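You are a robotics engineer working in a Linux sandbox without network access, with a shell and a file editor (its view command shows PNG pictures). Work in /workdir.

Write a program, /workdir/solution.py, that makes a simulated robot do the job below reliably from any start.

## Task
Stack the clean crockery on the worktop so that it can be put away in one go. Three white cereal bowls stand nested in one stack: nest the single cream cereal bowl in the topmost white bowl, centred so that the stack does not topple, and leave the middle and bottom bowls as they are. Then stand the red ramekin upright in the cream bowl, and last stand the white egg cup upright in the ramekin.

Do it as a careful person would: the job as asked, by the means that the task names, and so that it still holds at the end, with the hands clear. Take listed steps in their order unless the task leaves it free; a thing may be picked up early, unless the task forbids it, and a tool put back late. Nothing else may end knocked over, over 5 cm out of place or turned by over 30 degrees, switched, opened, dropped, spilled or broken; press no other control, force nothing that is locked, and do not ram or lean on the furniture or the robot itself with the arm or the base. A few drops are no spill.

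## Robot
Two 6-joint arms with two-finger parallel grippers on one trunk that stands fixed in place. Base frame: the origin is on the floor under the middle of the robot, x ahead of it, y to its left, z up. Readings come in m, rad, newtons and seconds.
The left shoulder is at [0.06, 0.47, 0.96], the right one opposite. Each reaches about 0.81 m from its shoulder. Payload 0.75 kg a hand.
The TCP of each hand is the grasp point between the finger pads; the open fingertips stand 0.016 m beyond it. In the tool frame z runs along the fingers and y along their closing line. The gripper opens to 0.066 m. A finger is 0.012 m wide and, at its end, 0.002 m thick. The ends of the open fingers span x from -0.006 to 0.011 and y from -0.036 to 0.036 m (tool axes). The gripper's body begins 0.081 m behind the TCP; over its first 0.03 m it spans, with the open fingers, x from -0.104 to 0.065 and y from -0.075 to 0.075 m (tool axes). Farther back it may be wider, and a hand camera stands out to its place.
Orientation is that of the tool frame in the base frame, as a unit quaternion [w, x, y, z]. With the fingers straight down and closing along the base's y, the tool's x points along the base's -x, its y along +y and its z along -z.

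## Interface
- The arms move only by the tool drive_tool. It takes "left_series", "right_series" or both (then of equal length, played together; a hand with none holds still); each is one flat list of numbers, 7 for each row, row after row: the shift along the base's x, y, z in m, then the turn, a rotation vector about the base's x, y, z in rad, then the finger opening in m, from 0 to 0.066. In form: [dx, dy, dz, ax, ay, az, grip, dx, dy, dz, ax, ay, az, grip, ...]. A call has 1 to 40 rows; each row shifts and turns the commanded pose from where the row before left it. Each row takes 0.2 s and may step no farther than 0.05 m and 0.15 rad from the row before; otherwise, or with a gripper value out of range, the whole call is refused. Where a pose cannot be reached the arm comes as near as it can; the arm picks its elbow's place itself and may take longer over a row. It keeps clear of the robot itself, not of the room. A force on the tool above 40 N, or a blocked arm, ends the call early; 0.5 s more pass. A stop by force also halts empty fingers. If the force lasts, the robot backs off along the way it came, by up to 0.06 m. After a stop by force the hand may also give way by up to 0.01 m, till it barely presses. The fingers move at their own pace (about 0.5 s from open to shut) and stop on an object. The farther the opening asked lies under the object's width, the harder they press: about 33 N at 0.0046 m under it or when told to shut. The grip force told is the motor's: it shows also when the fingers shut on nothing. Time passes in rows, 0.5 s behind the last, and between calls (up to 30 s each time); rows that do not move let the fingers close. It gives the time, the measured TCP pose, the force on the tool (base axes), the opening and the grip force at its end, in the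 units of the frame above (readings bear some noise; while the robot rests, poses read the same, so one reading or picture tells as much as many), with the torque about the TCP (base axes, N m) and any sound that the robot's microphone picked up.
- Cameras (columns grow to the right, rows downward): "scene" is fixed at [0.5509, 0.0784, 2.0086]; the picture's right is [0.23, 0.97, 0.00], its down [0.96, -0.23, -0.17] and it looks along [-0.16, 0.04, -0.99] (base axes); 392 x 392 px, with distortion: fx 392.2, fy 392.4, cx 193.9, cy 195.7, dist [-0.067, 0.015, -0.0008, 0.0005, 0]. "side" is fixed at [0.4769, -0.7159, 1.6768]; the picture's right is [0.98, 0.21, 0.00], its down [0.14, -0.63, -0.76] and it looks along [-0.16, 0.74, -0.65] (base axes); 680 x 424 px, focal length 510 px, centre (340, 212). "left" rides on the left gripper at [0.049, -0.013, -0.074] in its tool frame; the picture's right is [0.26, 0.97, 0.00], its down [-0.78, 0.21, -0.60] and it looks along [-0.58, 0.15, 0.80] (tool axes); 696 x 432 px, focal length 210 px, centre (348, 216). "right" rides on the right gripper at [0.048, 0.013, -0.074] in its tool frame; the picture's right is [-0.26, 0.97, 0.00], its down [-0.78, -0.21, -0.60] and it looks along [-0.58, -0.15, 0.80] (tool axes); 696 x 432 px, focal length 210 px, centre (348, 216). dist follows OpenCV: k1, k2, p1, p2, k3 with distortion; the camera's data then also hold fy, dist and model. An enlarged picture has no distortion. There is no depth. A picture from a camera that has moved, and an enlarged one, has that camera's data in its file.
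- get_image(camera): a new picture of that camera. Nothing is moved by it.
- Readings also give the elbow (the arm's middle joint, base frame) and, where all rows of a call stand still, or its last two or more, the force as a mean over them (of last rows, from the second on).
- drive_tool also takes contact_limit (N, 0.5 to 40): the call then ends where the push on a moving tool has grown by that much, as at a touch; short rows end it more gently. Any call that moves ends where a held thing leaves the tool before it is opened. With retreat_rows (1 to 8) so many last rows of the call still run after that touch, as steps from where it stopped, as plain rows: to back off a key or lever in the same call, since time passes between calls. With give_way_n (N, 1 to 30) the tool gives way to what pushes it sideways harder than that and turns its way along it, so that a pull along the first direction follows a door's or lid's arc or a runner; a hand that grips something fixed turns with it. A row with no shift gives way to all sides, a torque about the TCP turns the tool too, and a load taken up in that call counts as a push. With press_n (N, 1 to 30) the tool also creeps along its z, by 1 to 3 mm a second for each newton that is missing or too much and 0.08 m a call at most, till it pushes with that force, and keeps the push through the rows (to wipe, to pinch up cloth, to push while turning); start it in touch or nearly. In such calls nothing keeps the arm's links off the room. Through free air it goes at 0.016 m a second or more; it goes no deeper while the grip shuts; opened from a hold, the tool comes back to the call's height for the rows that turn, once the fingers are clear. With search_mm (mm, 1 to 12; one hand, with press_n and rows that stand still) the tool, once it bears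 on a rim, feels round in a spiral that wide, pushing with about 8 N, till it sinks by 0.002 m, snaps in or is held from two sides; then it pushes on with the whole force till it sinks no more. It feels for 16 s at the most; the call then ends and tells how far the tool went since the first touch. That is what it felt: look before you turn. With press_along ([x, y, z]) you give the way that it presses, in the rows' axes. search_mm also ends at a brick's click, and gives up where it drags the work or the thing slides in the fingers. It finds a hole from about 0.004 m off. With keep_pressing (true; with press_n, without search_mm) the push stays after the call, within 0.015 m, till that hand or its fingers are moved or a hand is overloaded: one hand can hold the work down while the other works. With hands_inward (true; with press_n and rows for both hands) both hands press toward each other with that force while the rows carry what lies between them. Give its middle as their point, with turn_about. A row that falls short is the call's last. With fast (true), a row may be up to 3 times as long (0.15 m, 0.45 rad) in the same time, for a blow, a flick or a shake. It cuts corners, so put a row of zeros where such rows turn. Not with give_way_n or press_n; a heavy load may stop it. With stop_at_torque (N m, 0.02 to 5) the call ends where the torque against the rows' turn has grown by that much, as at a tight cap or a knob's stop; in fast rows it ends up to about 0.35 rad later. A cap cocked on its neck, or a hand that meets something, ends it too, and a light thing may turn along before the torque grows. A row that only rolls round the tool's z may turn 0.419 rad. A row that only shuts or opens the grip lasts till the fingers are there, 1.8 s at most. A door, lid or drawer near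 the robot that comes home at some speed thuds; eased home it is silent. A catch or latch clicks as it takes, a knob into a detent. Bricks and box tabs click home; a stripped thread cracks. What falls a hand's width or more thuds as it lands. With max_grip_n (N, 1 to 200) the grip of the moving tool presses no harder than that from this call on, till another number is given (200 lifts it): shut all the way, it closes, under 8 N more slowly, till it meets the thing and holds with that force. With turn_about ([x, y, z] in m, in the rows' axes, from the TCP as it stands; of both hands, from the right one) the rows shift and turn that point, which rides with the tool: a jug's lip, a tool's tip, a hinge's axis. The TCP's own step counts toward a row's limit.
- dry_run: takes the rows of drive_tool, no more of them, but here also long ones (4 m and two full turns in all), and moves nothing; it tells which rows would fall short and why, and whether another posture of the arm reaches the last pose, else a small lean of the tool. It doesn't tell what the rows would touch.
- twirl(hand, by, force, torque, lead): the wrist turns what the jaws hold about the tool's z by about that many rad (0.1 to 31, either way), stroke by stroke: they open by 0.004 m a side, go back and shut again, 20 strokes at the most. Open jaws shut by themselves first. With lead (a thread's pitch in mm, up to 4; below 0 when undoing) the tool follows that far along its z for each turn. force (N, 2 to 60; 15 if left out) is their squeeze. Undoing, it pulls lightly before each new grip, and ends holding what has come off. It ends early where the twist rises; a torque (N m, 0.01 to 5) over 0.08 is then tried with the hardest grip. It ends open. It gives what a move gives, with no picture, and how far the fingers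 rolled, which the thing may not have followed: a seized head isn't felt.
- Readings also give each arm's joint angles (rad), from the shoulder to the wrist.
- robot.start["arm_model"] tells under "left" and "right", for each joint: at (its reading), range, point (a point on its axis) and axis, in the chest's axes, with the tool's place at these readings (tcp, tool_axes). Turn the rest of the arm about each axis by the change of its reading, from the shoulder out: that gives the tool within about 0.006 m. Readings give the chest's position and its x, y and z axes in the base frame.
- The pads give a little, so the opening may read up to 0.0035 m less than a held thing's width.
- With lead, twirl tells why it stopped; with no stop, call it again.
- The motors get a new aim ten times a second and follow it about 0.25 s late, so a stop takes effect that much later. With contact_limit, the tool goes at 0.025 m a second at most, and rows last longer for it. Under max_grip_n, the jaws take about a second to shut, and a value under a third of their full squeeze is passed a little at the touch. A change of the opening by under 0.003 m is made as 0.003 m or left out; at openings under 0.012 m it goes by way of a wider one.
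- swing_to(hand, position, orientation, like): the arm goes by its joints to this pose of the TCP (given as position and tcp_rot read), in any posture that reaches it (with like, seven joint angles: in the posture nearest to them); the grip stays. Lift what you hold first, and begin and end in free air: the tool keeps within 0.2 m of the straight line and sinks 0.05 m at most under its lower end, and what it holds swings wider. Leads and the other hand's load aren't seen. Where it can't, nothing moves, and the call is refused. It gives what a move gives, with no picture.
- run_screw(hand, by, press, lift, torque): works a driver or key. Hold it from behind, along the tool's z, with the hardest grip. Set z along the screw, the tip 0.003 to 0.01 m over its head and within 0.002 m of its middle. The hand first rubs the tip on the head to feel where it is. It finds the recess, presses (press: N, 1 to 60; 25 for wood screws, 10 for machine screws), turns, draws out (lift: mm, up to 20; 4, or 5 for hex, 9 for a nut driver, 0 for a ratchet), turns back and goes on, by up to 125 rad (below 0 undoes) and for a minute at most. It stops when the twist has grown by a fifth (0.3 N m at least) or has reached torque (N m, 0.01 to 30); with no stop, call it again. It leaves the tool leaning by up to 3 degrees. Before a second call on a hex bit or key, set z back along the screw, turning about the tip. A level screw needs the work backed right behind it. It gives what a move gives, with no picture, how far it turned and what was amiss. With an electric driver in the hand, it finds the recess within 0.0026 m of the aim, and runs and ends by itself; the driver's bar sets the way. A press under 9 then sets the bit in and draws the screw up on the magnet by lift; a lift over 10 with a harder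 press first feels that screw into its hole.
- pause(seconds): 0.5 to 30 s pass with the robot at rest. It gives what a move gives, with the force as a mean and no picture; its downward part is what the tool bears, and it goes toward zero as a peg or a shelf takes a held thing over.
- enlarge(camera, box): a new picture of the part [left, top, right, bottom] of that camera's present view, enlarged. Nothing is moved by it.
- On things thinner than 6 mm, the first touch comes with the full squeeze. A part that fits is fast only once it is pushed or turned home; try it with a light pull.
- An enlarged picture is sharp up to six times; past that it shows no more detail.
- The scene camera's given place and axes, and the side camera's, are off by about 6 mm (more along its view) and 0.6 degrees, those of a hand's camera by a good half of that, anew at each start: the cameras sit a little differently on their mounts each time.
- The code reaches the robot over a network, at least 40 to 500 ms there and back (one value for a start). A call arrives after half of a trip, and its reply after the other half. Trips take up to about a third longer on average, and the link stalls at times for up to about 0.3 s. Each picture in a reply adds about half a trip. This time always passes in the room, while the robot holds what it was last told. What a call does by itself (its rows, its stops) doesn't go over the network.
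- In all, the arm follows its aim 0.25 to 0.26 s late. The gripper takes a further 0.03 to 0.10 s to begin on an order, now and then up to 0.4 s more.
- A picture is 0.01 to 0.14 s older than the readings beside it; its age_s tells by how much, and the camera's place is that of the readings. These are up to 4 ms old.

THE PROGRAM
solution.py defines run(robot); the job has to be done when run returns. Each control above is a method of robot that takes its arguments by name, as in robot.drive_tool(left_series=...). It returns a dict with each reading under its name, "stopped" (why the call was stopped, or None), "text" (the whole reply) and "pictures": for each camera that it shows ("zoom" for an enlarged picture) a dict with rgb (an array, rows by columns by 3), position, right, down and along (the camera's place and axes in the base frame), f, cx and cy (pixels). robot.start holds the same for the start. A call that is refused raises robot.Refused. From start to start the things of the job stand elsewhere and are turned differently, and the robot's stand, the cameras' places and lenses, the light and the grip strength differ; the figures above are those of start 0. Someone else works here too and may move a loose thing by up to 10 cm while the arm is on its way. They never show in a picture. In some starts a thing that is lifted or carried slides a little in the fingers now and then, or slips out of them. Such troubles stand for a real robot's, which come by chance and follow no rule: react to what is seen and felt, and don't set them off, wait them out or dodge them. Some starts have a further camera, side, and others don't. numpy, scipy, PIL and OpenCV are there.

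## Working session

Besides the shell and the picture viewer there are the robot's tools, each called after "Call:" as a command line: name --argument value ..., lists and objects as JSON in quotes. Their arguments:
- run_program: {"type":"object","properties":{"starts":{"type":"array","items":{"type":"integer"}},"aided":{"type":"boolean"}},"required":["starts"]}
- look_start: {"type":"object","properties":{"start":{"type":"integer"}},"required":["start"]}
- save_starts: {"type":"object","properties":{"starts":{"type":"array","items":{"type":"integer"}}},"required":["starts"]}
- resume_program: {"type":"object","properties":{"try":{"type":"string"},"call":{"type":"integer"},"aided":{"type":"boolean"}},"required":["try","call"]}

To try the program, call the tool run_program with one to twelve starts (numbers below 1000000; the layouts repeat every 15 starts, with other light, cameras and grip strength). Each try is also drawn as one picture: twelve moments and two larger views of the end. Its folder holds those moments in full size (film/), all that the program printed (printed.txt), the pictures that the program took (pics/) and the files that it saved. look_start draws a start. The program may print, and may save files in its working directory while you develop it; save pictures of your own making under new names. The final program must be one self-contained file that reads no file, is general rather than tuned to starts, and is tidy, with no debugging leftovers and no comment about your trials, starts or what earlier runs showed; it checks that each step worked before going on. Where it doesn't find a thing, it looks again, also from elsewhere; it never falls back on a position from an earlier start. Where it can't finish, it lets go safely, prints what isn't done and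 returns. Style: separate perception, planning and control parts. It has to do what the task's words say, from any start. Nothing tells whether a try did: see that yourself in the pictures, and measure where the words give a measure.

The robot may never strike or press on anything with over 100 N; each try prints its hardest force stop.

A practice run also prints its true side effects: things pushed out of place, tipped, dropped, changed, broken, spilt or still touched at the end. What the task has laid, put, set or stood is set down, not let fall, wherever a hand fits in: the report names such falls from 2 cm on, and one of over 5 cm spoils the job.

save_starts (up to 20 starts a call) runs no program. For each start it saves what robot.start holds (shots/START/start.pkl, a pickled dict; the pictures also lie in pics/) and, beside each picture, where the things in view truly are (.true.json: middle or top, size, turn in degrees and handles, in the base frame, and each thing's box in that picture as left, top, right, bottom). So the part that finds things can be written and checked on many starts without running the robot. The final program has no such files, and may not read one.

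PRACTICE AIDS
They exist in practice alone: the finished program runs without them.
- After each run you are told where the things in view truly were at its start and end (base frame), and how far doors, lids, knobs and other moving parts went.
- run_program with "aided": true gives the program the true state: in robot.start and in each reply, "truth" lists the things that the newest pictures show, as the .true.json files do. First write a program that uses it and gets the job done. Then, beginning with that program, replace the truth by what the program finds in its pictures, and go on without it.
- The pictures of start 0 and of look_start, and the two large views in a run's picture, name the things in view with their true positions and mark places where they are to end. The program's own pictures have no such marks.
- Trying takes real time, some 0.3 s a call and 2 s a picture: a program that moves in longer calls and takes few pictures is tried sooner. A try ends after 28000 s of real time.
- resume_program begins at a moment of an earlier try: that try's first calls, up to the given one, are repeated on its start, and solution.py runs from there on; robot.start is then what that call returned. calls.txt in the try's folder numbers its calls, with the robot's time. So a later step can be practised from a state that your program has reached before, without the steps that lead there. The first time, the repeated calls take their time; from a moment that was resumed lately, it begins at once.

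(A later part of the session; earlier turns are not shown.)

```bash
cd /workdir && ls && wc -l src/*.py && cat mk.sh && cat src/a_head.py src/b_models.py
```

```text
dev
mk.sh
pics
runs
shots
solution.py
src
start0
tools_list.py
   80 src/a_head.py
  203 src/b_models.py
  382 src/c_vision.py
  264 src/d_survey.py
  317 src/e_plan.py
  174 src/f_arm.py
  250 src/g_job.py
 1670 total
#!/bin/sh
cd /workdir
if [ "$1" = final ]; then cat src/*.py > solution.py; else cat src/*.py dev/suffix.py $1 > solution.py; fi
python3 -c "import solution"
"""Stack the crockery: cream bowl into the white stack, ramekin into it, egg cup into the ramekin.

Models      shapes of the crockery and of the hand, kinematics of the arms
Perception  outlines of those shapes are fitted to the edges in the pictures
Planning    choice of arm, grasp and way, by reach and clearance
Control     moves, guided by the hand's camera, and the check after each step
"""
import contextlib
import functools
import itertools
from dataclasses import dataclass, field, replace

import cv2
import numpy as np
from scipy import ndimage
from scipy.interpolate import PchipInterpolator
from scipy.linalg import block_diag
from scipy.spatial.transform import Rotation

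UP = np.array([0.0, 0.0, 1.0])
WORKTOP = 0.91
OPEN = 0.066


def turn(vector):
    """Rotation matrix of a rotation vector."""
    return Rotation.from_rotvec(vector).as_matrix()


def turn_vector(matrix):
    return Rotation.from_matrix(matrix).as_rotvec()


def unit(vector):
    return vector / np.maximum(np.linalg.norm(vector, axis=-1, keepdims=True), 1e-12)


def angle_between(a, b):
    return float(np.arccos(np.clip(a @ b, -1.0, 1.0)))


def turn_onto(a, b):
    """The smallest rotation that takes direction a to direction b."""
    return turn(unit(np.cross(a, b)) * angle_between(a, b))


@dataclass(frozen=True)
class Pose:
    p: np.ndarray
    R: np.ndarray = field(default_factory=lambda: np.eye(3))

    def __matmul__(self, other):
        return Pose(self.p + self.R @ other.p, self.R @ other.R)

    def inverse(self):
        return Pose(-self.R.T @ self.p, self.R.T)

    def outward(self, points):
        """Points of this frame, in the outer frame."""
        return points @ self.R.T + self.p

    def inward(self, points):
        """Points of the outer frame, in this frame."""
        return (points - self.p) @ self.R

    def shifted(self, shift):
        return Pose(self.p + shift, self.R)

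    def towards(self, other, share):
        return Pose(self.p + share * (other.p - self.p), turn(share * turn_vector(other.R @ self.R.T)) @ self.R)

    @property
    def axis(self):
        return self.R[:, 2]

    @property
    def tilt(self):
        return angle_between(self.axis, UP)


# ---------------------------------------------------------------- models

class Shape:
    """A body of revolution. Its section (radius, height in mm) runs from the middle of the foot
    up the outside, over the rim and down the inside. The origin is the middle of the foot.
    red_to is the place in the section where a red outside meets the white inside."""
    CELL = 0.0005
    MARGIN = 0.02

    def __init__(self, section, red_to=None):
        corners = np.array(section, float) / 1000
        along = np.r_[0, np.cumsum(np.linalg.norm(np.diff(corners, axis=0), axis=1))]
        steps = np.arange(0, along[-1], 0.0003)
        self.line = ndimage.gaussian_filter1d(PchipInterpolator(along, corners)(steps), 1.5, axis=0, mode="nearest")
        tangent = unit(np.gradient(self.line, axis=0))
        self.normal = np.c_[tangent[:, 1], -tangent[:, 0]]
        self.radius, self.height = self.line.max(0)
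        self.red_to = None if red_to is None else np.array(red_to) / 1000
        size = np.ceil((self.line.max(0) + [self.MARGIN, 2 * self.MARGIN]) / self.CELL).astype(int)
        solid = np.zeros((size[1], size[0]), np.uint8)
        outline = np.r_[[[0, self.line[0, 1]]], self.line, [[0, self.line[-1, 1]]]] + [0, self.MARGIN]
        cv2.fillPoly(solid, [np.round(outline / self.CELL * 16).astype(np.int32)], 1, shift=4)
        inside, outside = ndimage.distance_transform_edt(solid), ndimage.distance_transform_edt(1 - solid)
        self.field = np.where(solid > 0, 1 - inside, outside) * self.CELL

    def distance(self, points):
        """Signed distance from the surface, for points in the shape's frame."""
        r = np.hypot(points[..., 0], points[..., 1]) / self.CELL
        z = (points[..., 2] + self.MARGIN) / self.CELL
        ri, zi = np.minimum(r, self.field.shape[1] - 1), np.clip(z, 0, self.field.shape[0] - 1)
        return self.field[(zi + 0.5).astype(int), (ri + 0.5).astype(int)] + np.hypot(r - ri, z - zi) * self.CELL

    def contour(self, eye, spacing):
        """Points where lines of sight from the eye graze the surface, and the normals there."""
        reach, bearing = max(np.hypot(eye[0], eye[1]), 1e-6), np.arctan2(eye[1], eye[0])
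        (r, z), (nr, nz) = self.line.T, self.normal.T
        level = nr * r + nz * (z - eye[2])
        angles = np.arange(0.25, np.pi * self.radius / spacing * 2) * spacing / self.radius / 2
        facing = level[:, None] - (nr * reach)[:, None] * np.cos(angles)
        row, column = np.nonzero(facing[:-1] * facing[1:] < 0)
        share = facing[row, column] / (facing[row, column] - facing[row + 1, column])
        steep = np.nonzero(np.abs(level) < np.abs(nr) * reach)[0]
        index = np.r_[row + share, steep]
        angle = np.r_[angles[column], np.arccos(level[steep] / (nr[steep] * reach))]
        index, angle = np.r_[index, index], bearing + np.r_[angle, -angle]
        r, z, nr, nz = (np.interp(index, np.arange(len(v)), v) for v in (r, z, nr, nz))
        points = np.c_[r * np.cos(angle), r * np.sin(angle), z]
        normals = np.c_[nr * np.cos(angle), nr * np.sin(angle), nz]
        cells = np.round(np.c_[points / spacing, normals * 0.9]).astype(int)
        keep = np.unique(cells, axis=0, return_index=True)[1]
        return points[keep], normals[keep]

    def skin(self, spacing=0.012):
        """Points all over the surface."""
        rows = self.line[:: int(spacing / 0.0003 / 2)]
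        return np.concatenate([circle(r, z, max(3, int(2 * np.pi * r / spacing))) for r, z in rows])


def circle(radius, height, count):
    angle = np.arange(count) * 2 * np.pi / count
    return np.c_[radius * np.cos(angle), radius * np.sin(angle), np.full(count, height)]


def nested(section, count, pitch):
    """The section of so many bowls in a stack, as one body."""
    rim = int(np.argmax([z for _, z in section]))
    outside, inside = section[:rim], section[rim:]
    seam = section[rim][1] - 13
    whole = []
    for level in range(count):
        part = [c for c in outside if level == 0 or c[1] >= seam - pitch]
        part += [c for c in inside if level == count - 1 or c[1] >= seam]
        whole += [(r, z + level * pitch) for r, z in part]
    return whole


NEST_PITCH = 0.0245
BOWL_SECTION = [(0, 0), (30, 0), (32, 1), (33.5, 5), (42.8, 11), (50.8, 17.6), (58.2, 25.6), (64.7, 35.2), (69.4, 45),
                (72.5, 55), (74.5, 65), (74, 67.4), (72.9, 68), (71.9, 67.2), (71.6, 64.8), (69.4, 55.8), (66.2, 46.4),
                (61.8, 37), (55.8, 27.7), (48.8, 20), (41.5, 14.2), (32, 9.3), (29, 8), (0, 8)]
RAMEKIN_SECTION = [(0, 0), (39.3, 0), (42.4, 1.5), (42.9, 8), (43.2, 22), (43.5, 36), (44.3, 39), (44.7, 43), (43.6, 45.3),
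                   (42, 46), (40.4, 45.3), (39.6, 43), (39.3, 36), (38, 10), (36, 7.5), (0, 7.5)]
EGG_CUP_SECTION = [(0, 0), (20, 0), (21.1, 1.5), (20.2, 3.5), (14.3, 8.3), (10.5, 14.4), (10.2, 18.8), (12.3, 24.8),
                   (17.7, 30.3), (21.9, 36), (23.4, 45), (24.6, 59), (24.3, 61.5), (22.9, 62), (21.7, 61.2), (21.3, 59),
                   (20.5, 45), (18.1, 37), (12, 31), (0, 28)]
ORDER = STACK, BOWL, RAMEKIN, EGG_CUP = ["white bowls", "cream bowl", "ramekin", "egg cup"]
SHAPES = {
    STACK: Shape(nested(BOWL_SECTION, 3, NEST_PITCH * 1000)),
    BOWL: Shape(BOWL_SECTION),
    RAMEKIN: Shape(RAMEKIN_SECTION, red_to=(42.2, 46)),
    EGG_CUP: Shape(EGG_CUP_SECTION),
}

# One finger in mm: tool x, outward from the gap, tool z. Its edges, and the convex pieces that it is made of.
FINGER_BACK = [(8.9, -0.1, 15.5), (18.7, 6.0, -37.2), (20.7, 5.8, -40.6), (26.5, 6.7, -46.4), (27.9, 7.2, -50.2),
               (27.3, 7.9, -53.2)]
FINGER_EDGES = [
    [(-24.6, 6.3, -51.3), (-0.8, -0.3, 14.9)] + FINGER_BACK,
    [(8.7, 2.3, 15.5), (19.4, 24.1, -36.7)],
    [(17.5, 7.0, -51.0), (10.7, 6.2, -43.8), (2.7, 1.7, -2.1), (-16.8, 7.0, -56.4), (18.1, 6.0, -56.6)],
]
FINGER_BLADE = [(-0.8, 0, 15.5), (8.9, 0, 15.5), (-0.8, 2.3, 15.5), (8.9, 2.3, 15.5),
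                (-19.5, 5, -37), (19, 6, -37), (-19.5, 24, -37), (19.4, 24, -37)]
FINGER_ROOT = [(x, y, z) for y in (6, 26.5) for x, z in ((19, -37), (26.5, -45.5), (28.5, -51), (26, -57), (-25, -54), (-19.5, -37))]
FINGER_BASE = list(itertools.product((-19, 19.5), (7, 26.5), (-55, -81)))


def on_fingers(points_mm, gap):
    """Points of one finger, placed on both fingers, in the tool's frame."""
    points = np.array(points_mm, float) / 1000 + [0, gap / 2, 0]
    return [points, points * [1, -1, 1]]


def box_skin(low, high, spacing):
    """Points on the faces of a box given in mm."""
    axes = [np.linspace(a, b, int(abs(b - a) / spacing) + 2) for a, b in zip(low, high)]
    grid = np.stack(np.meshgrid(*axes), -1).reshape(-1, 3)
    return grid[np.any((grid == low) | (grid == high), axis=1)]


def finger_skin():
    """Points on one finger, in mm."""
    tip, root = np.array(FINGER_BLADE[:4], float), np.array(FINGER_BLADE[4:], float)
    weights = np.array([[(1 - a) * (1 - b), a * (1 - b), (1 - a) * b, a * b] for a in np.linspace(0, 1, 5) for b in (0, 1)])
    blade = [weights @ (tip + share * (root - tip)) for share in np.linspace(0, 1, 16)]
    return np.concatenate(blade + [box_skin((-25, 6, -81), (28.5, 26.5, -45), 12)])


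FINGER_SKIN = finger_skin()
FINGER_TIP = np.array([0.004, 0.0, 0.0155])
BODY_SKIN = np.concatenate([box_skin((-104, -75, -125), (65, 75, -81), 20), box_skin((40, -24, -81), (66, 24, -68), 12),
                            box_skin((-50, -55, -250), (50, 55, -140), 30)]) / 1000


def hand_skin(gap):
    return np.concatenate(on_fingers(FINGER_SKIN, gap) + [BODY_SKIN])


def spins(axis, angles):
    """Rotation matrices about a coordinate axis."""
    skew = np.cross(np.eye(3), np.eye(3)[axis])
    return np.eye(3) + np.multiply.outer(np.sin(angles), skew) + np.multiply.outer(1 - np.cos(angles), skew @ skew)


class Kinematics:
    """An arm with its elbow up. Its angles: bearing, upper arm from the vertical, elbow, and three of the wrist."""
    UPPER_ARM, FOREARM, HAND = 0.306, 0.300, 0.200
    REACH, EASY_REACH, FOLD = 0.588, 0.54, 0.2
    LOW = np.array([-2.0, -1.2, 0.0, -2.6, 0.25, -2.9])
    HIGH = np.array([2.0, 1.35, 2.7, 2.6, 2.12, 2.9])

    def __init__(self, side):
        self.outward = 1 if side == "left" else -1
        self.shoulder = np.array([0.06, 0.47 * self.outward, 0.96])

    def wrist(self, p, R):
        return p - self.HAND * R[..., 2] - self.shoulder

    def angles(self, p, R):
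        wrist = self.wrist(p, R)
        span = np.clip(np.linalg.norm(wrist, axis=-1), 0.05, self.UPPER_ARM + self.FOREARM)
        bearing = np.arctan2(wrist[..., 1], wrist[..., 0])
        slope = np.arctan2(np.hypot(wrist[..., 0], wrist[..., 1]), wrist[..., 2])
        upper, fore = (slope + sign * np.arccos(np.minimum((a * a + span * span - b * b) / (2 * a * span), 1))
                       for sign, a, b in ((-1, self.UPPER_ARM, self.FOREARM), (1, self.FOREARM, self.UPPER_ARM)))
        rest = np.swapaxes(spins(2, bearing) @ spins(1, fore), -1, -2) @ R
        return np.stack([bearing, upper, fore - upper, np.arctan2(rest[..., 1, 2], rest[..., 0, 2]),
                         np.arccos(np.clip(rest[..., 2, 2], -1, 1)), np.arctan2(rest[..., 2, 1], -rest[..., 2, 0])], -1)

    def angles_at(self, pose):
        return self.angles(pose.p, pose.R)

    def pose(self, angles):
        bearing, upper, elbow, twist, bend, roll = angles
        fore = upper + elbow
        R = spins(2, bearing) @ spins(1, fore) @ spins(2, twist) @ spins(1, bend) @ spins(2, roll)
        wrist = spins(2, bearing) @ (self.UPPER_ARM * spins(1, upper) + self.FOREARM * spins(1, fore)) @ UP
        return Pose(self.shoulder + wrist + self.HAND * R[:, 2], R)

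    def strain(self, p, R):
        """0 for an easy pose, rising toward the arm's limits, infinite beyond them."""
        span, angles = np.linalg.norm(self.wrist(p, R), axis=-1), self.angles(p, R)
        room = np.minimum(angles - self.LOW, self.HIGH - angles).min(-1)
        strain = (2 * (np.maximum(span - self.EASY_REACH, 0) / (self.REACH - self.EASY_REACH)) ** 2
                  + 2 * np.maximum(1 - room / 0.25, 0) ** 2 + 0.3 * angles[..., 3] ** 2 + 0.03 * angles[..., 5] ** 2)
        return np.where((span <= self.REACH + 1e-6) & (span > self.FOLD) & (room > 0), strain, np.inf)

    def lean_needed(self, p, R):
        """The turn about the TCP that brings the wrist within reach."""
        ray = p - self.shoulder
        length = np.linalg.norm(ray, axis=-1)
        widest = np.arccos(np.clip((length ** 2 + self.HAND ** 2 - self.REACH ** 2) / (2 * length * self.HAND), -1, 1))
        present = np.arccos(np.clip(np.sum(unit(ray) * R[..., 2], axis=-1), -1, 1))
        return unit(np.cross(R[..., 2], ray)) * np.maximum(present - widest, 0)[..., None]

    def within_reach(self, pose):
        return Pose(pose.p, turn(self.lean_needed(pose.p, pose.R)) @ pose.R)

    def rest_pose(self, bearing):
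        """Folded, fingers down, swung outward by that angle."""
        return self.pose([self.outward * bearing, -0.2, 1.4, 0.0, 1.85, 0.0])
```

```bash
cd /workdir && cat src/g_job.py
```

```text
# ---------------------------------------------------------------- control: the job

class Lost(Setback):
    """A thing can't be found."""
    weight = 4


class Job:
    PATIENCE = 16
    CROSSING_LEVEL = 1.13
    LOOKOUTS = [(0.55, -0.3), (0.55, 0.0), (0.55, 0.25), (0.35, 0.2), (0.35, -0.1), (0.35, -0.4), (0.68, -0.35), (0.68, -0.1)]

    def __init__(self, robot):
        self.robot, self.world = robot, World()
        self.regrasped, self.brought = [], set()
        self.arms = [Arm(robot, side) for side in ("left", "right")]

    def do(self):
        """Adds one thing after another to the pile. After a setback it clears the hands and looks afresh."""
        spent = sum(self.attempt(arm.calibrate) for arm in self.arms)
        while self.world.pile != ORDER and spent < self.PATIENCE:
            spent += self.attempt(self.advance) or 1
        clear = any(self.attempt(self.clear_hands) == 0 for _ in range(3))
        undone = [f"the {name} is not on the pile" for name in ORDER[len(self.world.pile):]]
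        undone += [] if clear else ["the hands are not clear"]
        print("Not done: " + "; ".join(undone) + "." if undone else "Done: all is stacked.")

    def attempt(self, step):
        """Runs a step. Returns the weight of its setback, or 0."""
        try:
            step()
        except (Setback, self.robot.Refused) as setback:
            print("Setback:", setback)
            return getattr(setback, "weight", 1)
        return 0

    def advance(self):
        world, name = self.world, ORDER[len(self.world.pile)]
        self.clear_hands()
        self.take_stock(name)
        if not world.is_seated(name):
            if world.things[name].tilt > np.radians(60):
                plan = plan_righting(self.arms, name, world.things, world.spots)
            else:
                plan = plan_step(self.arms, name, world.things, world.seat(), world.spots)
            if plan.arm is None:
                raise Lost(f"no hand can take the {name} where it is")
            arm = plan.arm
            self.rest([other for other in self.arms if other is not arm])
            self.pick(self.approach(plan, name), name)
            if on_worktop(plan.seat):
                return self.set_aside(arm, [plan.seat])
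            self.carry_low(arm)
            self.set_on_pile(arm)
            self.check_placing(arm, name)
        world.pile.append(name)

    def rest(self, arms, bearing=0.3):
        for arm in arms:
            goal = arm.as_true(arm.kinematics.rest_pose(bearing))
            if np.linalg.norm(goal.p - arm.pose.p) > 0.02:
                arm.travel(goal, self.world.things, self.CROSSING_LEVEL)

    def clear_hands(self):
        """Stands what a hand still holds on the worktop, and takes both arms out of the way."""
        for arm in self.arms:
            if arm.has_hold():
                self.world.measure_grip(arm, arm.look(), LOOSE)
                self.set_aside(arm, self.world.spots + self.world.spot_under(arm.held, arm.pose @ arm.grip))
            elif arm.way_out is not None:
                arm.let_go()
        self.rest(self.arms)

    # ------------------------------------------------------------ looking

    def fixed_view(self, camera):
        return View(self.robot.get_image(camera=camera)["pictures"][camera])

    def hand_view(self, arm, pose):
        """A picture from a hand brought to a pose, with the camera's place corrected by the pile if that shows."""
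        self.rest([other for other in self.arms if other is not arm])
        arm.opening = OPEN
        arm.travel(pose, self.world.things, self.CROSSING_LEVEL)
        view = arm.look()
        located = STACK in self.world.things and self.world.locate(arm, view, self.world.pile[-2:], 0.04)
        view.pose = arm.pose @ arm.mount
        return view, located

    def take_stock(self, name):
        """Looks where the loose things and the pile are."""
        world, overview = self.world, self.fixed_view("scene")
        world.things.pop(name, None)
        missing = world.survey(overview, [n for n in ORDER if n not in world.pile or n not in world.things])
        if STACK not in missing:
            world.track_pile(overview)
        if name in missing:
            self.search(name, missing)
        world.spots = free_spots(overview, name, world.things, world.area) + world.spot_under(name, world.things[name])

    def search(self, name, missing):
        """Looks again for a thing: with the arms farther out of the way, in the pile, and with the hands' cameras."""
        world = self.world
        self.rest(self.arms, 0.9)
        for camera in sorted({"scene", "side"} & set(self.robot.start["pictures"])):
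            missing = world.survey(self.fixed_view(camera), missing)
            if name not in missing:
                return
        if name in self.brought and self.look_into_pile(name):
            return
        for look in filter(None, (plan_look(self.arms, np.r_[place, WORKTOP], 0.38, SLANTS) for place in self.LOOKOUTS)):
            missing = world.survey(self.hand_view(*look)[0], missing, close=True)
            if name not in missing:
                return
        raise Lost(f"the {name} can't be found")

    def look_into_pile(self, name):
        world = self.world
        for look in filter(None, (plan_look(self.arms, world.seat().p, 0.26, [slant]) for slant in (0.55, -0.55))):
            world.things[name] = world.seat()
            view, located = self.hand_view(*look)
            if located and world.measure(look[0], view, name, 0.02) and world.is_on_pile(name):
                return True
            del world.things[name]
        return False

    # ------------------------------------------------------------ taking

    def approach(self, plan, name):
        """Brings the hand over a thing, and settles on the grasp once the hand's camera has seen it."""
        arm, things = plan.arm, self.world.things
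        for _ in range(3):
            arm.opening = plan.grasp.opening
            arm.travel(plan.grasp.at(things[name], HOVER), things, self.CROSSING_LEVEL)
            if not self.world.locate(arm, arm.look(), [name], 0.045):
                self.world.refuted.append((name, things[name].p))
                raise Setback(f"the {name} is not where it was")
            opening, plan = plan.grasp.opening, plan_transfer([arm], name, things, plan.seat)
            if plan.arm is None:
                raise Setback(f"the {arm.side} hand can't take the {name}")
            error = change_between(plan.grasp.at(things[name], HOVER), arm.pose, np.zeros(3))
            if np.linalg.norm(error[:3]) < 0.03 and np.linalg.norm(error[3:]) < 0.4 and plan.grasp.opening == opening:
                break
        return plan

    def pick(self, plan, name):
        arm, grasp, thing = plan.arm, plan.grasp, self.world.things[name]
        arm.grasp, arm.way_out, arm.opening = grasp, grasp.tool.R.T @ grasp.way, grasp.opening
        for distance, pace, tolerance in ((NEAR, arm.CAREFUL, 0.003), (0.0, arm.SLOW, 0.0025)):
            for _ in range(4):
                arm.move(grasp.at(thing, distance), pace, 0.7 * tolerance)
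                if not self.world.locate(arm, arm.look(), [name], 0.015):
                    raise Setback(f"the {name} is no longer before the fingers")
                miss = np.linalg.norm(grasp.at(thing, distance).p - arm.pose.p)
                if miss < tolerance:
                    break
            if miss > 2.5 * tolerance:
                raise Setback(f"the fingers don't get to the {name}")
        arm.held, arm.grip = name, arm.pose.inverse() @ thing
        arm.set_fingers(0.0)
        self.check_hold(arm, LOOSE)
        arm.move(arm.pose.shifted(NEAR * UP), arm.SLOW, 0.01)
        arm.grip = grasp.loaded(arm.grip.inverse()).inverse()
        self.check_hold(arm, LOOSE)

    def check_hold(self, arm, play=FIRM):
        """Measures how the held thing sits. Returns the picture."""
        if not arm.has_hold():
            raise Setback(f"the {arm.held} is not in the hand")
        view = arm.look()
        if not self.world.measure_grip(arm, view, play):
            raise Setback(f"the {arm.held} doesn't sit in the hand as it should")
        return view

    # ------------------------------------------------------------ carrying and setting down

    def placing(self, arm, seats):
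        place = plan_placing(arm, seats, self.world.others(arm.held))
        if place is None:
            raise Setback(f"the {arm.held} can't be set down as it is held")
        return place

    def carry_low(self, arm):
        """Takes the held thing away from the worktop's edges. If it has slid far down the fingers, it is to be taken anew."""
        world, name = self.world, arm.held
        if world.is_on_pile(name):
            return
        spot = plan_rise(arm, self.placing(arm, [world.seat()]), world.others(name), world.area)
        if spot is not None:
            arm.travel(spot @ arm.grip.inverse(), world.things)
            self.check_hold(arm)
        safe_depth = min(0.016, grip_depth(name, arm.grasp.tool) - 0.005)
        if grip_depth(name, arm.grip.inverse()) < safe_depth and self.regrasped.count(name) < 2:
            self.regrasped.append(name)
            raise Setback(f"the {name} has slid down the fingers")

    def set_on_pile(self, arm):
        """Carries the held thing over the pile and sets it in."""
        world = self.world
        self.brought.add(arm.held)
        arm.travel(self.placing(arm, [world.seat()]).shifted(HOVER * UP) @ arm.grip.inverse(), world.things)
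        if not world.locate(arm, self.check_hold(arm), world.pile[-2:], 0.04):
            raise Setback("the pile is not where it was")
        self.lower(arm, self.placing(arm, [world.seat()]))
        world.things[arm.held] = arm.pose @ arm.grip
        arm.let_go()

    def lower(self, arm, place):
        """Lowers the held thing to its place in ever smaller steps, with a look at it and the pile after each.
        It goes on down only as far as it is centred, and ends there or where the pile bears it."""
        world, blocks = self.world, 0
        for _ in range(14):
            offset = (arm.pose @ arm.grip).p - place.p
            height, centred = offset[2], np.linalg.norm(offset[:2]) < 0.0025 + 0.12 * max(offset[2], 0)
            if (centred and height < 0.003) or blocks > (0 if height < 0.01 else 1):
                break
            lower = max(0.5 * height - 0.002 if centred else 0.85 * height, 0)
            try:
                arm.move(place.shifted(lower * UP) @ arm.grip.inverse(), arm.SLOW, np.inf)
            except Blocked:
                blocks += 1
            if not world.locate(arm, self.check_hold(arm), world.pile[-2:], 0.012) and lower > 0.03:
                raise Setback("the pile is not where it was")
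        if np.linalg.norm((arm.pose @ arm.grip).p - place.p) > 0.012:
            raise Setback(f"the {arm.held} doesn't go down into the pile")

    def set_aside(self, arm, spots):
        """Stands the held thing on the worktop."""
        place = self.placing(arm, spots)
        arm.travel(place.shifted(0.03 * UP) @ arm.grip.inverse(), self.world.things)
        for height, tolerance in ((0.012, 0.003), (-0.004, np.inf)):
            self.world.measure_grip(arm, arm.look(), FIRM)
            with contextlib.suppress(Blocked):
                arm.move(place.shifted(height * UP) @ arm.grip.inverse(), arm.SLOW, tolerance)
        self.world.things[arm.held] = place
        arm.let_go()

    def check_placing(self, arm, name):
        """Looks, from two heights, whether the thing stands in the pile as it should."""
        world = self.world
        for lift in (0.0, HOVER - NEAR):
            if lift:
                arm.move(arm.pose.shifted(lift * UP), arm.CAREFUL, 0.01)
            view = arm.look()
            seen = world.locate(arm, view, world.pile[-2:], 0.012) and world.measure(arm, view, name, 0.012)
        if not (seen and world.is_seated(name)):
            raise Setback(f"the {name} doesn't stand in the pile as it should")


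def run(robot):
    Job(robot).do()
```

```bash
cd /workdir && cat src/d_survey.py src/f_arm.py
```

```text
# ---------------------------------------------------------------- perception: finding things

WORK_AREA = ((0.22, 0.82), (-0.66, 0.54))
LEAST_SUPPORT = {STACK: 0.5, BOWL: 0.65, RAMEKIN: 0.5, EGG_CUP: 0.8}
LYING = 86.5


def lying_stances(name, tilt, step):
    """The poses of a thing that rests on the worktop at a tilt, every so many degrees round the base's z axis."""
    shape, R = SHAPES[name], spins(1, np.radians(tilt))
    foot = np.array([-shape.height / 2, 0, WORKTOP - (shape.skin(0.004) @ R[2]).min()])
    return [Pose(yaw @ foot, yaw @ R) for yaw in spins(2, np.radians(np.arange(0, 360, step)))]


def stances_of(name, toppled):
    """The poses in which a thing may rest on the worktop. The ramekin may also balance on the edge of its foot."""
    tilts = {RAMEKIN: (LYING, 70), EGG_CUP: (LYING,)}.get(name, ()) if toppled else ()
    return [Pose(WORKTOP * UP)] + [stance for tilt in tilts for stance in lying_stances(name, tilt, 15)]


def likely_poses(view, name, stances, area, count):
    """The poses within an area in which a thing's outline best meets a picture's edges."""
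    shape, tile, step = SHAPES[name], 0.12, 0.004
    side = np.arange(-tile / 2, tile / 2, step)
    shifts = np.stack(np.meshgrid(side, side, [0.0]), -1).reshape(-1, 3)
    poses, scores = [], []
    for x, y, stance in itertools.product(*(np.arange(low + tile / 2, high, tile) for low, high in area), stances):
        pose = stance.shifted([x, y, 0])
        local = view.pose.inverse() @ pose
        shown = shifts[view.shows(view.pixels(local.p + shifts @ view.pose.R + shape.height * local.axis))]
        if local.p[2] < 0.08 or not len(shown):
            continue
        outline = outline_of(name, view.pose, {name: pose}, shape.radius / 5)
        outline = outline.where(outline.kinds != ANY_CONTRAST)
        blur = np.clip(np.round(1.6 * step * view.f[0] / local.p[2]) / 2, 1.0, 4.0)
        match = shift_scores(view, local.outward(outline.points), outline.normals @ local.R.T, outline.kinds,
                             shown @ view.pose.R, blur)
        for k in distinct_best(match, shown, shape.radius, 4):
            poses.append(pose.shifted(shown[k]))
            scores.append(match[k])
    return [poses[k] for k in distinct_best(np.array(scores), np.array([pose.p for pose in poses]), shape.radius, count)]


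def colours_on(view, pose, radius, height):
    pixels = view.project(pose.outward(circle(radius, height, 48)))
    return view.sample(pixels[view.shows(pixels)][:, None])[:, 0] if view.shows(pixels).any() else np.zeros((1, 3))


def inside_colour(view, name, pose):
    shape = SHAPES[name]
    return np.median(colours_on(view, pose, 0.75 * shape.radius, shape.height), axis=0)


def warmth(colour):
    return (colour[..., 0] - colour[..., 2]) / (colour[..., 0] + colour[..., 2] + 10)


def redness(colour):
    return (colour[..., 0] - colour[..., 1]) / (colour[..., 0] + 10)


def surroundings(view, name, pose):
    """The colours just outside a thing's silhouette."""
    outline = outline_of(name, view.pose, {name: pose}, SHAPES[name].radius / 5)
    hull = cv2.convexHull(view.project(pose.outward(outline.points)).astype(np.float32))[:, 0]
    margin = 0.014 * view.f[0] / np.linalg.norm(pose.p - view.pose.p)
    pixels = hull + margin * unit(hull - hull.mean(0))
    return view.sample(pixels[:, None])[:, 0]


def fit_resting(view, name, pose, others):
    """Fits a thing that rests on a level surface to a picture. Gives its pose and support."""
    doubts = {CAMERA: doubt(1e-4, 0.01), name: np.r_[0.01, 0.01, 0.002, np.radians([0.2, 0.2, 10])]}
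    fitter = Fitter(view, {CAMERA: view.pose, **others, name: pose}, doubts, {CAMERA: view.pose})
    scale = view.f[0] / np.linalg.norm(pose.p - view.pose.p) / 350
    fit = fitter.fit(fitter.beliefs, [name], np.maximum(np.array([3.0, 2.0, 1.0]) * scale, 2))
    place, yaw = fit.poses[name].p, turn_vector(fit.poses[name].R @ pose.R.T)[2]
    return Pose(np.r_[place[:2], pose.p[2]], spins(2, yaw) @ pose.R), fit.support[name]


def looks_like(view, name, pose):
    """Whether the colours at a fitted place suit the thing: white or cream against the neutral worktop, or a red wall."""
    inside, around = inside_colour(view, name, pose), np.median(surroundings(view, name, pose), axis=0)
    if name == RAMEKIN:
        wall = np.concatenate([colours_on(view, pose, SHAPES[name].radius - 0.001, z) for z in (0.043, 0.03, 0.015)])
        return np.percentile(redness(wall), 95) > redness(inside if pose.tilt < 1 else around) + 0.1
    if name == EGG_CUP:
        return -0.16 < warmth(inside) - warmth(around) < 0.08 and warmth(around) < 0.24
    return inside.mean() > 1.2 * around.mean()


def room_between(name, places, things):
    """How far a thing would be from the nearest of the others, seen from above, at each of these places."""
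    gaps = [np.linalg.norm((places - pose.p)[..., :2], axis=-1) - SHAPES[n].radius for n, pose in things.items()]
    return np.min(gaps, axis=0, initial=1.0) - SHAPES[name].radius


def stands_clear(view, name, pose, known):
    """Whether a thing in this pose would be neither within the known things nor mostly hidden by them."""
    alone, among = (len(outline_of(name, view.pose, {**others, name: pose}, 0.005).points) for others in ({}, known))
    return room_between(name, pose.p, known) > -0.015 and among > 0.6 * alone


def sightings(view, name, stances, known, area=WORK_AREA):
    """The poses, away from the known things, in which a picture shows something like this thing; the best first."""
    poses = likely_poses(view, name, stances, area, 10 if name == EGG_CUP else 4)
    fits = [fit_resting(view, name, pose, known) for pose in poses if stands_clear(view, name, pose, known)]
    return [pose for pose, support in sorted(fits, key=lambda fit: -fit[1])
            if support > LEAST_SUPPORT[name] and stands_clear(view, name, pose, known) and looks_like(view, name, pose)]


def find_things(view, names, known, toppled, refuted):
    """Finds the named things on the worktop, but not at the refuted places, given as (name, place).
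    The white bowls and the cream one are told apart by comparing their colours."""
    found = {}
    for name in sorted(names, key=ORDER.index):
        options = [pose for pose in sightings(view, name, stances_of(name, toppled), {**known, **found})
                   if not any(n == name and np.linalg.norm(pose.p - place) < 0.02 for n, place in refuted)]
        if name == STACK:
            options = sorted(options[:2], key=lambda pose: warmth(inside_colour(view, name, pose)))
        if options:
            found[name] = options[0]
    if STACK in names:
        warmths = [warmth(inside_colour(view, name, found[name])) for name in (STACK, BOWL) if name in found]
        if len(warmths) < 2 or warmths[1] < warmths[0] + 0.04:
            found = {name: pose for name, pose in found.items() if name not in (STACK, BOWL)}
    return found


def free_spots(view, name, things, area):
    """Places within an area where one of the things could be stood: clear of the others, and bare worktop in the picture.
    Those that both arms reach best come first."""
    radius, others = SHAPES[name].radius, {n: pose for n, pose in things.items() if n != name}
    bare = np.median(np.concatenate([surroundings(view, n, pose) for n, pose in things.items()]), axis=0)
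    disc = np.concatenate([circle(r, 0.0, 36) for r in np.linspace(0.01, max(radius, 0.045), 5)])

    def is_bare(place):
        points = place + disc
        colours = view.sample(view.project(points)[:, None])[:, 0]
        odd = (np.abs(np.log((colours + 10) / (bare + 10))).max(1) > 0.45) | (np.abs(warmth(colours) - warmth(bare)) > 0.12)
        return np.mean(odd & (room_between(name, points, things) + radius > 0.025)) < 0.03

    ranges = [np.arange(low + 0.015, high, 0.015) for low, high in area]
    places = np.reshape(list(itertools.product(*ranges, [WORKTOP])), (-1, 3))
    places = np.reshape([place for place in places[room_between(name, places, others) > 0.025] if is_bare(place)], (-1, 3))
    merits = np.minimum(room_between(name, places, others), 0.06) - 2 * np.hypot(places[:, 0], np.abs(places[:, 1]) + 0.47)
    return [Pose(places[k]) for k in distinct_best(merits, places, 0.05, 12)]


# ---------------------------------------------------------------- perception: what is known

SEAT_HEIGHT = {STACK: 3 * NEST_PITCH, BOWL: 0.0155, RAMEKIN: 0.008}
LEEWAY = {BOWL: (0.006, 0.006, np.radians(5)), RAMEKIN: (0.012, 0.007, np.radians(7)), EGG_CUP: (0.017, 0.008, np.radians(10))}
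LOOSE, FIRM = 4, 1


class World:
    """The poses of the crockery, as the fixed cameras place it, and which of it stands in the pile."""

    def __init__(self):
        self.things, self.pile, self.spots = {}, [STACK], []
        self.places_seen, self.refuted = [], []

    @property
    def area(self):
        """The ranges of x and y within which things have stood: there the worktop is known to be."""
        return np.array([np.min(self.places_seen, axis=0), np.max(self.places_seen, axis=0)]).T

    def others(self, name):
        return {n: pose for n, pose in self.things.items() if n != name}

    def seat(self):
        """Where the foot of the next thing is to stand."""
        top = self.pile[-1]
        return Pose(self.things[top].outward(SEAT_HEIGHT[top] * UP))

    def is_on_pile(self, name):
        offset = self.things[name].p - self.seat().p
        return np.linalg.norm(offset[:2]) < 0.06 and offset[2] > -0.01

    def is_seated(self, name):
        aside, above, tilt = LEEWAY[name]
        offset = self.things[name].p - self.seat().p
        return np.linalg.norm(offset[:2]) < aside and abs(offset[2]) < above and self.things[name].tilt < tilt

    def spot_under(self, name, pose):
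        """The spot on the worktop under a thing, in a list that is empty if the thing can't be stood there."""
        place = np.r_[pose.p[:2], WORKTOP]
        known = np.allclose(np.clip(place[:2], *self.area.T), place[:2], atol=0.02)
        return [Pose(place)] if known and room_between(name, place, self.others(name)) > 0.004 else []

    def survey(self, view, names, close=False):
        """Looks for these things on the worktop. Returns those that it doesn't find.
        A close view also shows toppled things, and is believed where a far one has misled."""
        known = {name: pose for name, pose in self.things.items() if name not in names}
        found = find_things(view, names, known, toppled=close, refuted=[] if close else self.refuted)
        self.things.update(found)
        self.places_seen += [pose.p[:2] for pose in found.values()]
        return [name for name in names if name not in found]

    def track_pile(self, view):
        """Follows the pile, by its topmost bowl, if it is no longer where it was."""
        name = self.pile[:2][-1]
        was = self.things[name].p
        if fit_resting(view, name, self.things[name], self.others(name))[1] > 0.55:
            return
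        loose = {n: pose for n, pose in self.things.items() if n not in self.pile}
        places = sightings(view, name, [Pose(was * UP)], loose, was[:2, None] + [-0.12, 0.12])
        if places and min(np.linalg.norm(pose.p - was) for pose in places) > 0.03:
            self.things.update({n: self.things[n].shifted(places[0].p - was) for n in self.pile})

    def fitter(self, arm, view, doubts, pivots=None):
        beliefs = {CAMERA: arm.pose @ arm.mount, **self.things}
        if arm.held:
            beliefs[arm.held] = arm.pose @ arm.grip
        doubts = {CAMERA: doubt(0.0003, 0.1), **{name: doubt(0.0003, 0.2) for name in self.things}, **doubts}
        return Fitter(view, beliefs, doubts, {CAMERA: Pose(arm.pose.p), **(pivots or {})}, arm.held)

    def locate(self, arm, view, names, span):
        """Corrects the hand's pose by things in its picture, which may lie up to span from where they are expected."""
        fitter = self.fitter(arm, view, {CAMERA: np.maximum(arm.doubt(), doubt(span / 3, 0, 0))})
        fit = fitter.fit(fitter.beliefs, names, (8, 6, 4, 3))
        for name in names:
            if fit.quality < 0.75:
                fit = max(fit, fitter.fit(fitter.search(name, CAMERA, span).poses, names, (4, 3)), key=lambda f: f.quality)
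        if fit.quality < 0.55:
            return False
        arm.correct(fit.poses[CAMERA] @ arm.mount.inverse())
        return True

    def measure(self, arm, view, name, span):
        """Measures the pose of one thing in the pile, by a hand whose own pose is known. It may lie up to span off.
        The flutes of an empty ramekin pass for a good part of an egg cup, so that has to match closely."""
        fitter = self.fitter(arm, view, {name: doubt(span / 4, 300 * span)})
        fit = fitter.fit(fitter.beliefs, [name], (8, 6, 4, 3))
        if fit.quality < 0.7:
            fit = max(fit, fitter.search(name, name, span), key=lambda f: f.quality)
        if fit.quality < 0.45 or (name == EGG_CUP and fit.support[name] < 0.75):
            return False
        self.things[name] = fit.poses[name]
        return True

    def measure_grip(self, arm, view, play):
        """Measures how the held thing sits. It may slide along the fingers and swing between them; else it has little play."""
        name, closing, way = arm.held, arm.pose.R[:, 1], arm.pose.R @ arm.way_out
        pinch = {name: Pose(arm.pose.outward(FINGER_TIP), np.column_stack([np.cross(closing, way), closing, way]))}

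        def fitter(slide, droop, swing):
            across = slide if name == EGG_CUP else 0.0
            doubts = np.r_[across + play * 0.0004, play * 0.0004, slide, np.radians([droop, swing, play * 0.4])]
            return self.fitter(arm, view, {name: doubts}, pinch)

        close = fitter(0.0015, play * 1.0, 2.0)
        fit = close.fit(close.beliefs, [name], (3 + 2 * play, 6, 4, 3))
        if fit.quality < 0.76:
            wide = fitter(0.01, 8.0, 15.0).search_grip()
            fit = wide if wide.quality > max(fit.quality + 0.08, 0.55) else fit
        if fit.quality < 0.45:
            return False
        self.things[name] = fit.poses[name]
        arm.grip = arm.pose.inverse() @ fit.poses[name]
        return True


# ---------------------------------------------------------------- control: one arm

class Setback(Exception):
    """A step did not work out."""
    weight = 1


class Blocked(Setback):
    """The hand is held up."""


class Arm:
    """An arm: its readings, what its camera has shown of their error, what it holds, and its moves."""
    BRISK, CAREFUL, SLOW = (0.04, 0.13), (0.022, 0.09), (0.007, 0.04)
    SLACK = np.radians([0.08, 0.8, 0.3, 0.05, 0.12, 0.03])
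    NEGLIGIBLE = np.radians([0.05, 0.12, 0.2, 0.3, 0.3, 0.4])
    SAG = 0.07
    STUCK = 0.016

    def __init__(self, robot, side):
        self.robot, self.side, self.kinematics = robot, side, Kinematics(side)
        self.note(robot.start)
        self.opening, self.command, self.last_sense, self.undone = OPEN, self.read, np.zeros(6), np.zeros(3)
        self.field_of_view = View(robot.start["pictures"][side])
        self.given_mount = self.mount = self.read.inverse() @ self.field_of_view.pose
        self.field_of_view.hide_fingers(self.mount, 0.004)
        self.offset, self.twist, self.checked_at = np.zeros(3), np.eye(3), None
        self.held, self.grip, self.grasp, self.way_out = None, None, None, None

    def note(self, reply):
        w, x, y, z = reply[self.side + "_tcp_rot"]
        self.read = Pose(np.array(reply[self.side + "_position"], float), Rotation.from_quat([x, y, z, w]).as_matrix())
        self.gap = reply[self.side + "_finger_gap"]

    def heading(self, p):
        ray = p - self.kinematics.shoulder
        return spins(2, np.arctan2(ray[..., 1], ray[..., 0]))

    def error_turn(self, p):
        """The hand's turn against its reading. It swings round the shoulder with the arm."""
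        return self.heading(p) @ self.twist @ np.swapaxes(self.heading(p), -1, -2)

    def as_true(self, read):
        return Pose(read.p + self.offset, self.error_turn(read.p) @ read.R)

    def as_read_many(self, p, R):
        return p - self.offset, np.swapaxes(self.error_turn(p), -1, -2) @ R

    def as_read(self, pose):
        return self.kinematics.within_reach(Pose(*self.as_read_many(pose.p, pose.R)))

    @property
    def pose(self):
        return self.as_true(self.read)

    def correct(self, tool):
        """Takes over the pose of the tool as a picture showed it."""
        self.offset = tool.p - self.read.p
        self.twist = self.heading(self.read.p).T @ tool.R @ self.read.R.T @ self.heading(self.read.p)
        self.checked_at = self.read

    def doubt(self):
        """How far the tool may have strayed from its corrected reading since the last picture."""
        if self.checked_at is None:
            return doubt(0.015, 4.0, 0.005)
        gone = np.linalg.norm(self.read.p - self.checked_at.p)
        turned = np.linalg.norm(turn_vector(self.read.R @ self.checked_at.R.T))
        return doubt(0.0015 + 0.06 * gone + 0.003 * turned, min(0.7 + 8 * gone + 1.5 * turned, 3.0),
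                     min(0.001 + 0.015 * gone + 0.002 * turned, 0.005))

    def picture(self):
        view = View(self.robot.get_image(camera=self.side)["pictures"][self.side])
        self.read = view.pose @ self.given_mount.inverse()
        return view

    def look(self):
        view = self.picture()
        view.hide_fingers(self.mount, self.gap)
        return view

    def calibrate(self):
        """Finds where the camera sits on the hand, from the fingers in its picture; if need be at other gaps too."""
        shots = [(View(self.robot.start["pictures"][self.side]), self.gap)]
        self.mount, match = calibrate_mount(shots, self.given_mount)
        for opening in (0.04, 0.02):
            if match < 0.8:
                self.set_fingers(opening)
                shots.append((self.picture(), self.gap))
                self.mount, match = calibrate_mount(shots, self.given_mount)

    def drive(self, commands):
        """Leads the commanded pose through these poses."""
        rows = []
        for command in commands:
            change = change_between(command, self.command, np.zeros(3))
            parts = int(max(np.linalg.norm(change[:3]) / 0.049, np.linalg.norm(change[3:]) / 0.148)) + 1
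            rows += [[*change / parts, self.opening]] * parts
            self.command = command
        for first in range(0, len(rows), 40):
            reply = self.robot.drive_tool(**{self.side + "_series": np.ravel(rows[first:first + 40]).tolist()})
            self.note(reply)
            if reply["stopped"] or any("out of reach" in key for key in reply):
                self.command, self.last_sense, self.undone = self.read, np.zeros(6), np.zeros(3)
            if reply["stopped"]:
                raise Setback(f"the {self.side} arm {reply['stopped']}")

    def sag(self, angles):
        """How far the joints yield to the arm's weight."""
        upper, fore = self.kinematics.UPPER_ARM * np.sin(angles[1]), self.kinematics.FOREARM * np.sin(angles[1] + angles[2])
        return self.SAG * np.array([0, upper + fore, fore, 0, 0, 0])

    def follow(self, path, pace):
        """Follows a path from the present reading. The command allows for the sag, and for the slack of a joint that reverses."""
        angles = [self.kinematics.angles_at(pose) for pose in paced(path, *pace)]
        lead = self.kinematics.angles_at(self.command) - angles[0] + self.sag(angles[0])
        reached, commands = angles[0], []
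        for present, coming in zip(angles, angles[1:] + angles[-1:]):
            turning = np.abs(coming - reached) > self.NEGLIGIBLE
            sense = np.where(turning, np.sign(coming - reached), self.last_sense)
            lead, self.last_sense = lead + (sense - self.last_sense) * self.SLACK, sense
            commands.append(self.kinematics.pose(present + lead - self.sag(present)))
            reached = np.where(turning, coming, reached)
        self.drive(commands + commands[-1:])
        stayed = np.linalg.norm(self.read.p - path[0].p) < 0.005
        self.undone = self.undone + path[-1].p - self.read.p if stayed else np.zeros(3)
        if np.linalg.norm(self.undone) > self.STUCK:
            self.ease_off()
            raise Blocked(f"the {self.side} hand is held up")

    def ease_off(self):
        """Takes back what has been commanded since the hand last moved, so that it presses on nothing."""
        undone, self.undone = self.undone, np.zeros(3)
        if undone.any():
            self.drive([self.command.shifted(-undone)])

    def settle(self, target, tolerance):
        """Makes up for what the soft joints leave undone of a move."""
        for _ in range(4):
            error = change_between(target, self.read, np.zeros(3))
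            if np.linalg.norm(error[:3]) < tolerance and np.linalg.norm(error[3:]) < 0.012 + 6 * tolerance:
                break
            self.follow(straight_path(self.read, target), self.SLOW)

    def move(self, goal, pace, tolerance):
        target = self.as_read(goal)
        self.follow(straight_path(self.read, target), pace)
        self.settle(target, tolerance)

    def travel(self, goal, things, level=None):
        """Goes to a pose by a way clear of the things."""
        skin = hand_skin(max(self.gap, self.opening))[::3]
        if self.held:
            skin = np.r_[skin, self.grip.outward(SHAPES[self.held].skin(0.02))]
        target = self.as_read(goal)
        path = plan_route(self, target, skin, {n: pose for n, pose in things.items() if n != self.held}, level)
        self.follow(path, self.CAREFUL if self.held else self.BRISK)
        self.settle(target, 0.008)

    def set_fingers(self, opening):
        self.opening = opening
        self.drive([self.command] * 3)

    def has_hold(self):
        return self.held is not None and self.gap > 0.001

    def let_go(self):
        """Opens the fingers a little, and draws them back by the way they came."""
        self.ease_off()
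        if self.opening < self.grasp.release:
            self.set_fingers(self.grasp.release)
        way, self.held, self.way_out = self.way_out, None, None
        self.move(self.pose.shifted(NEAR * self.pose.R @ way), self.SLOW, 0.01)
```

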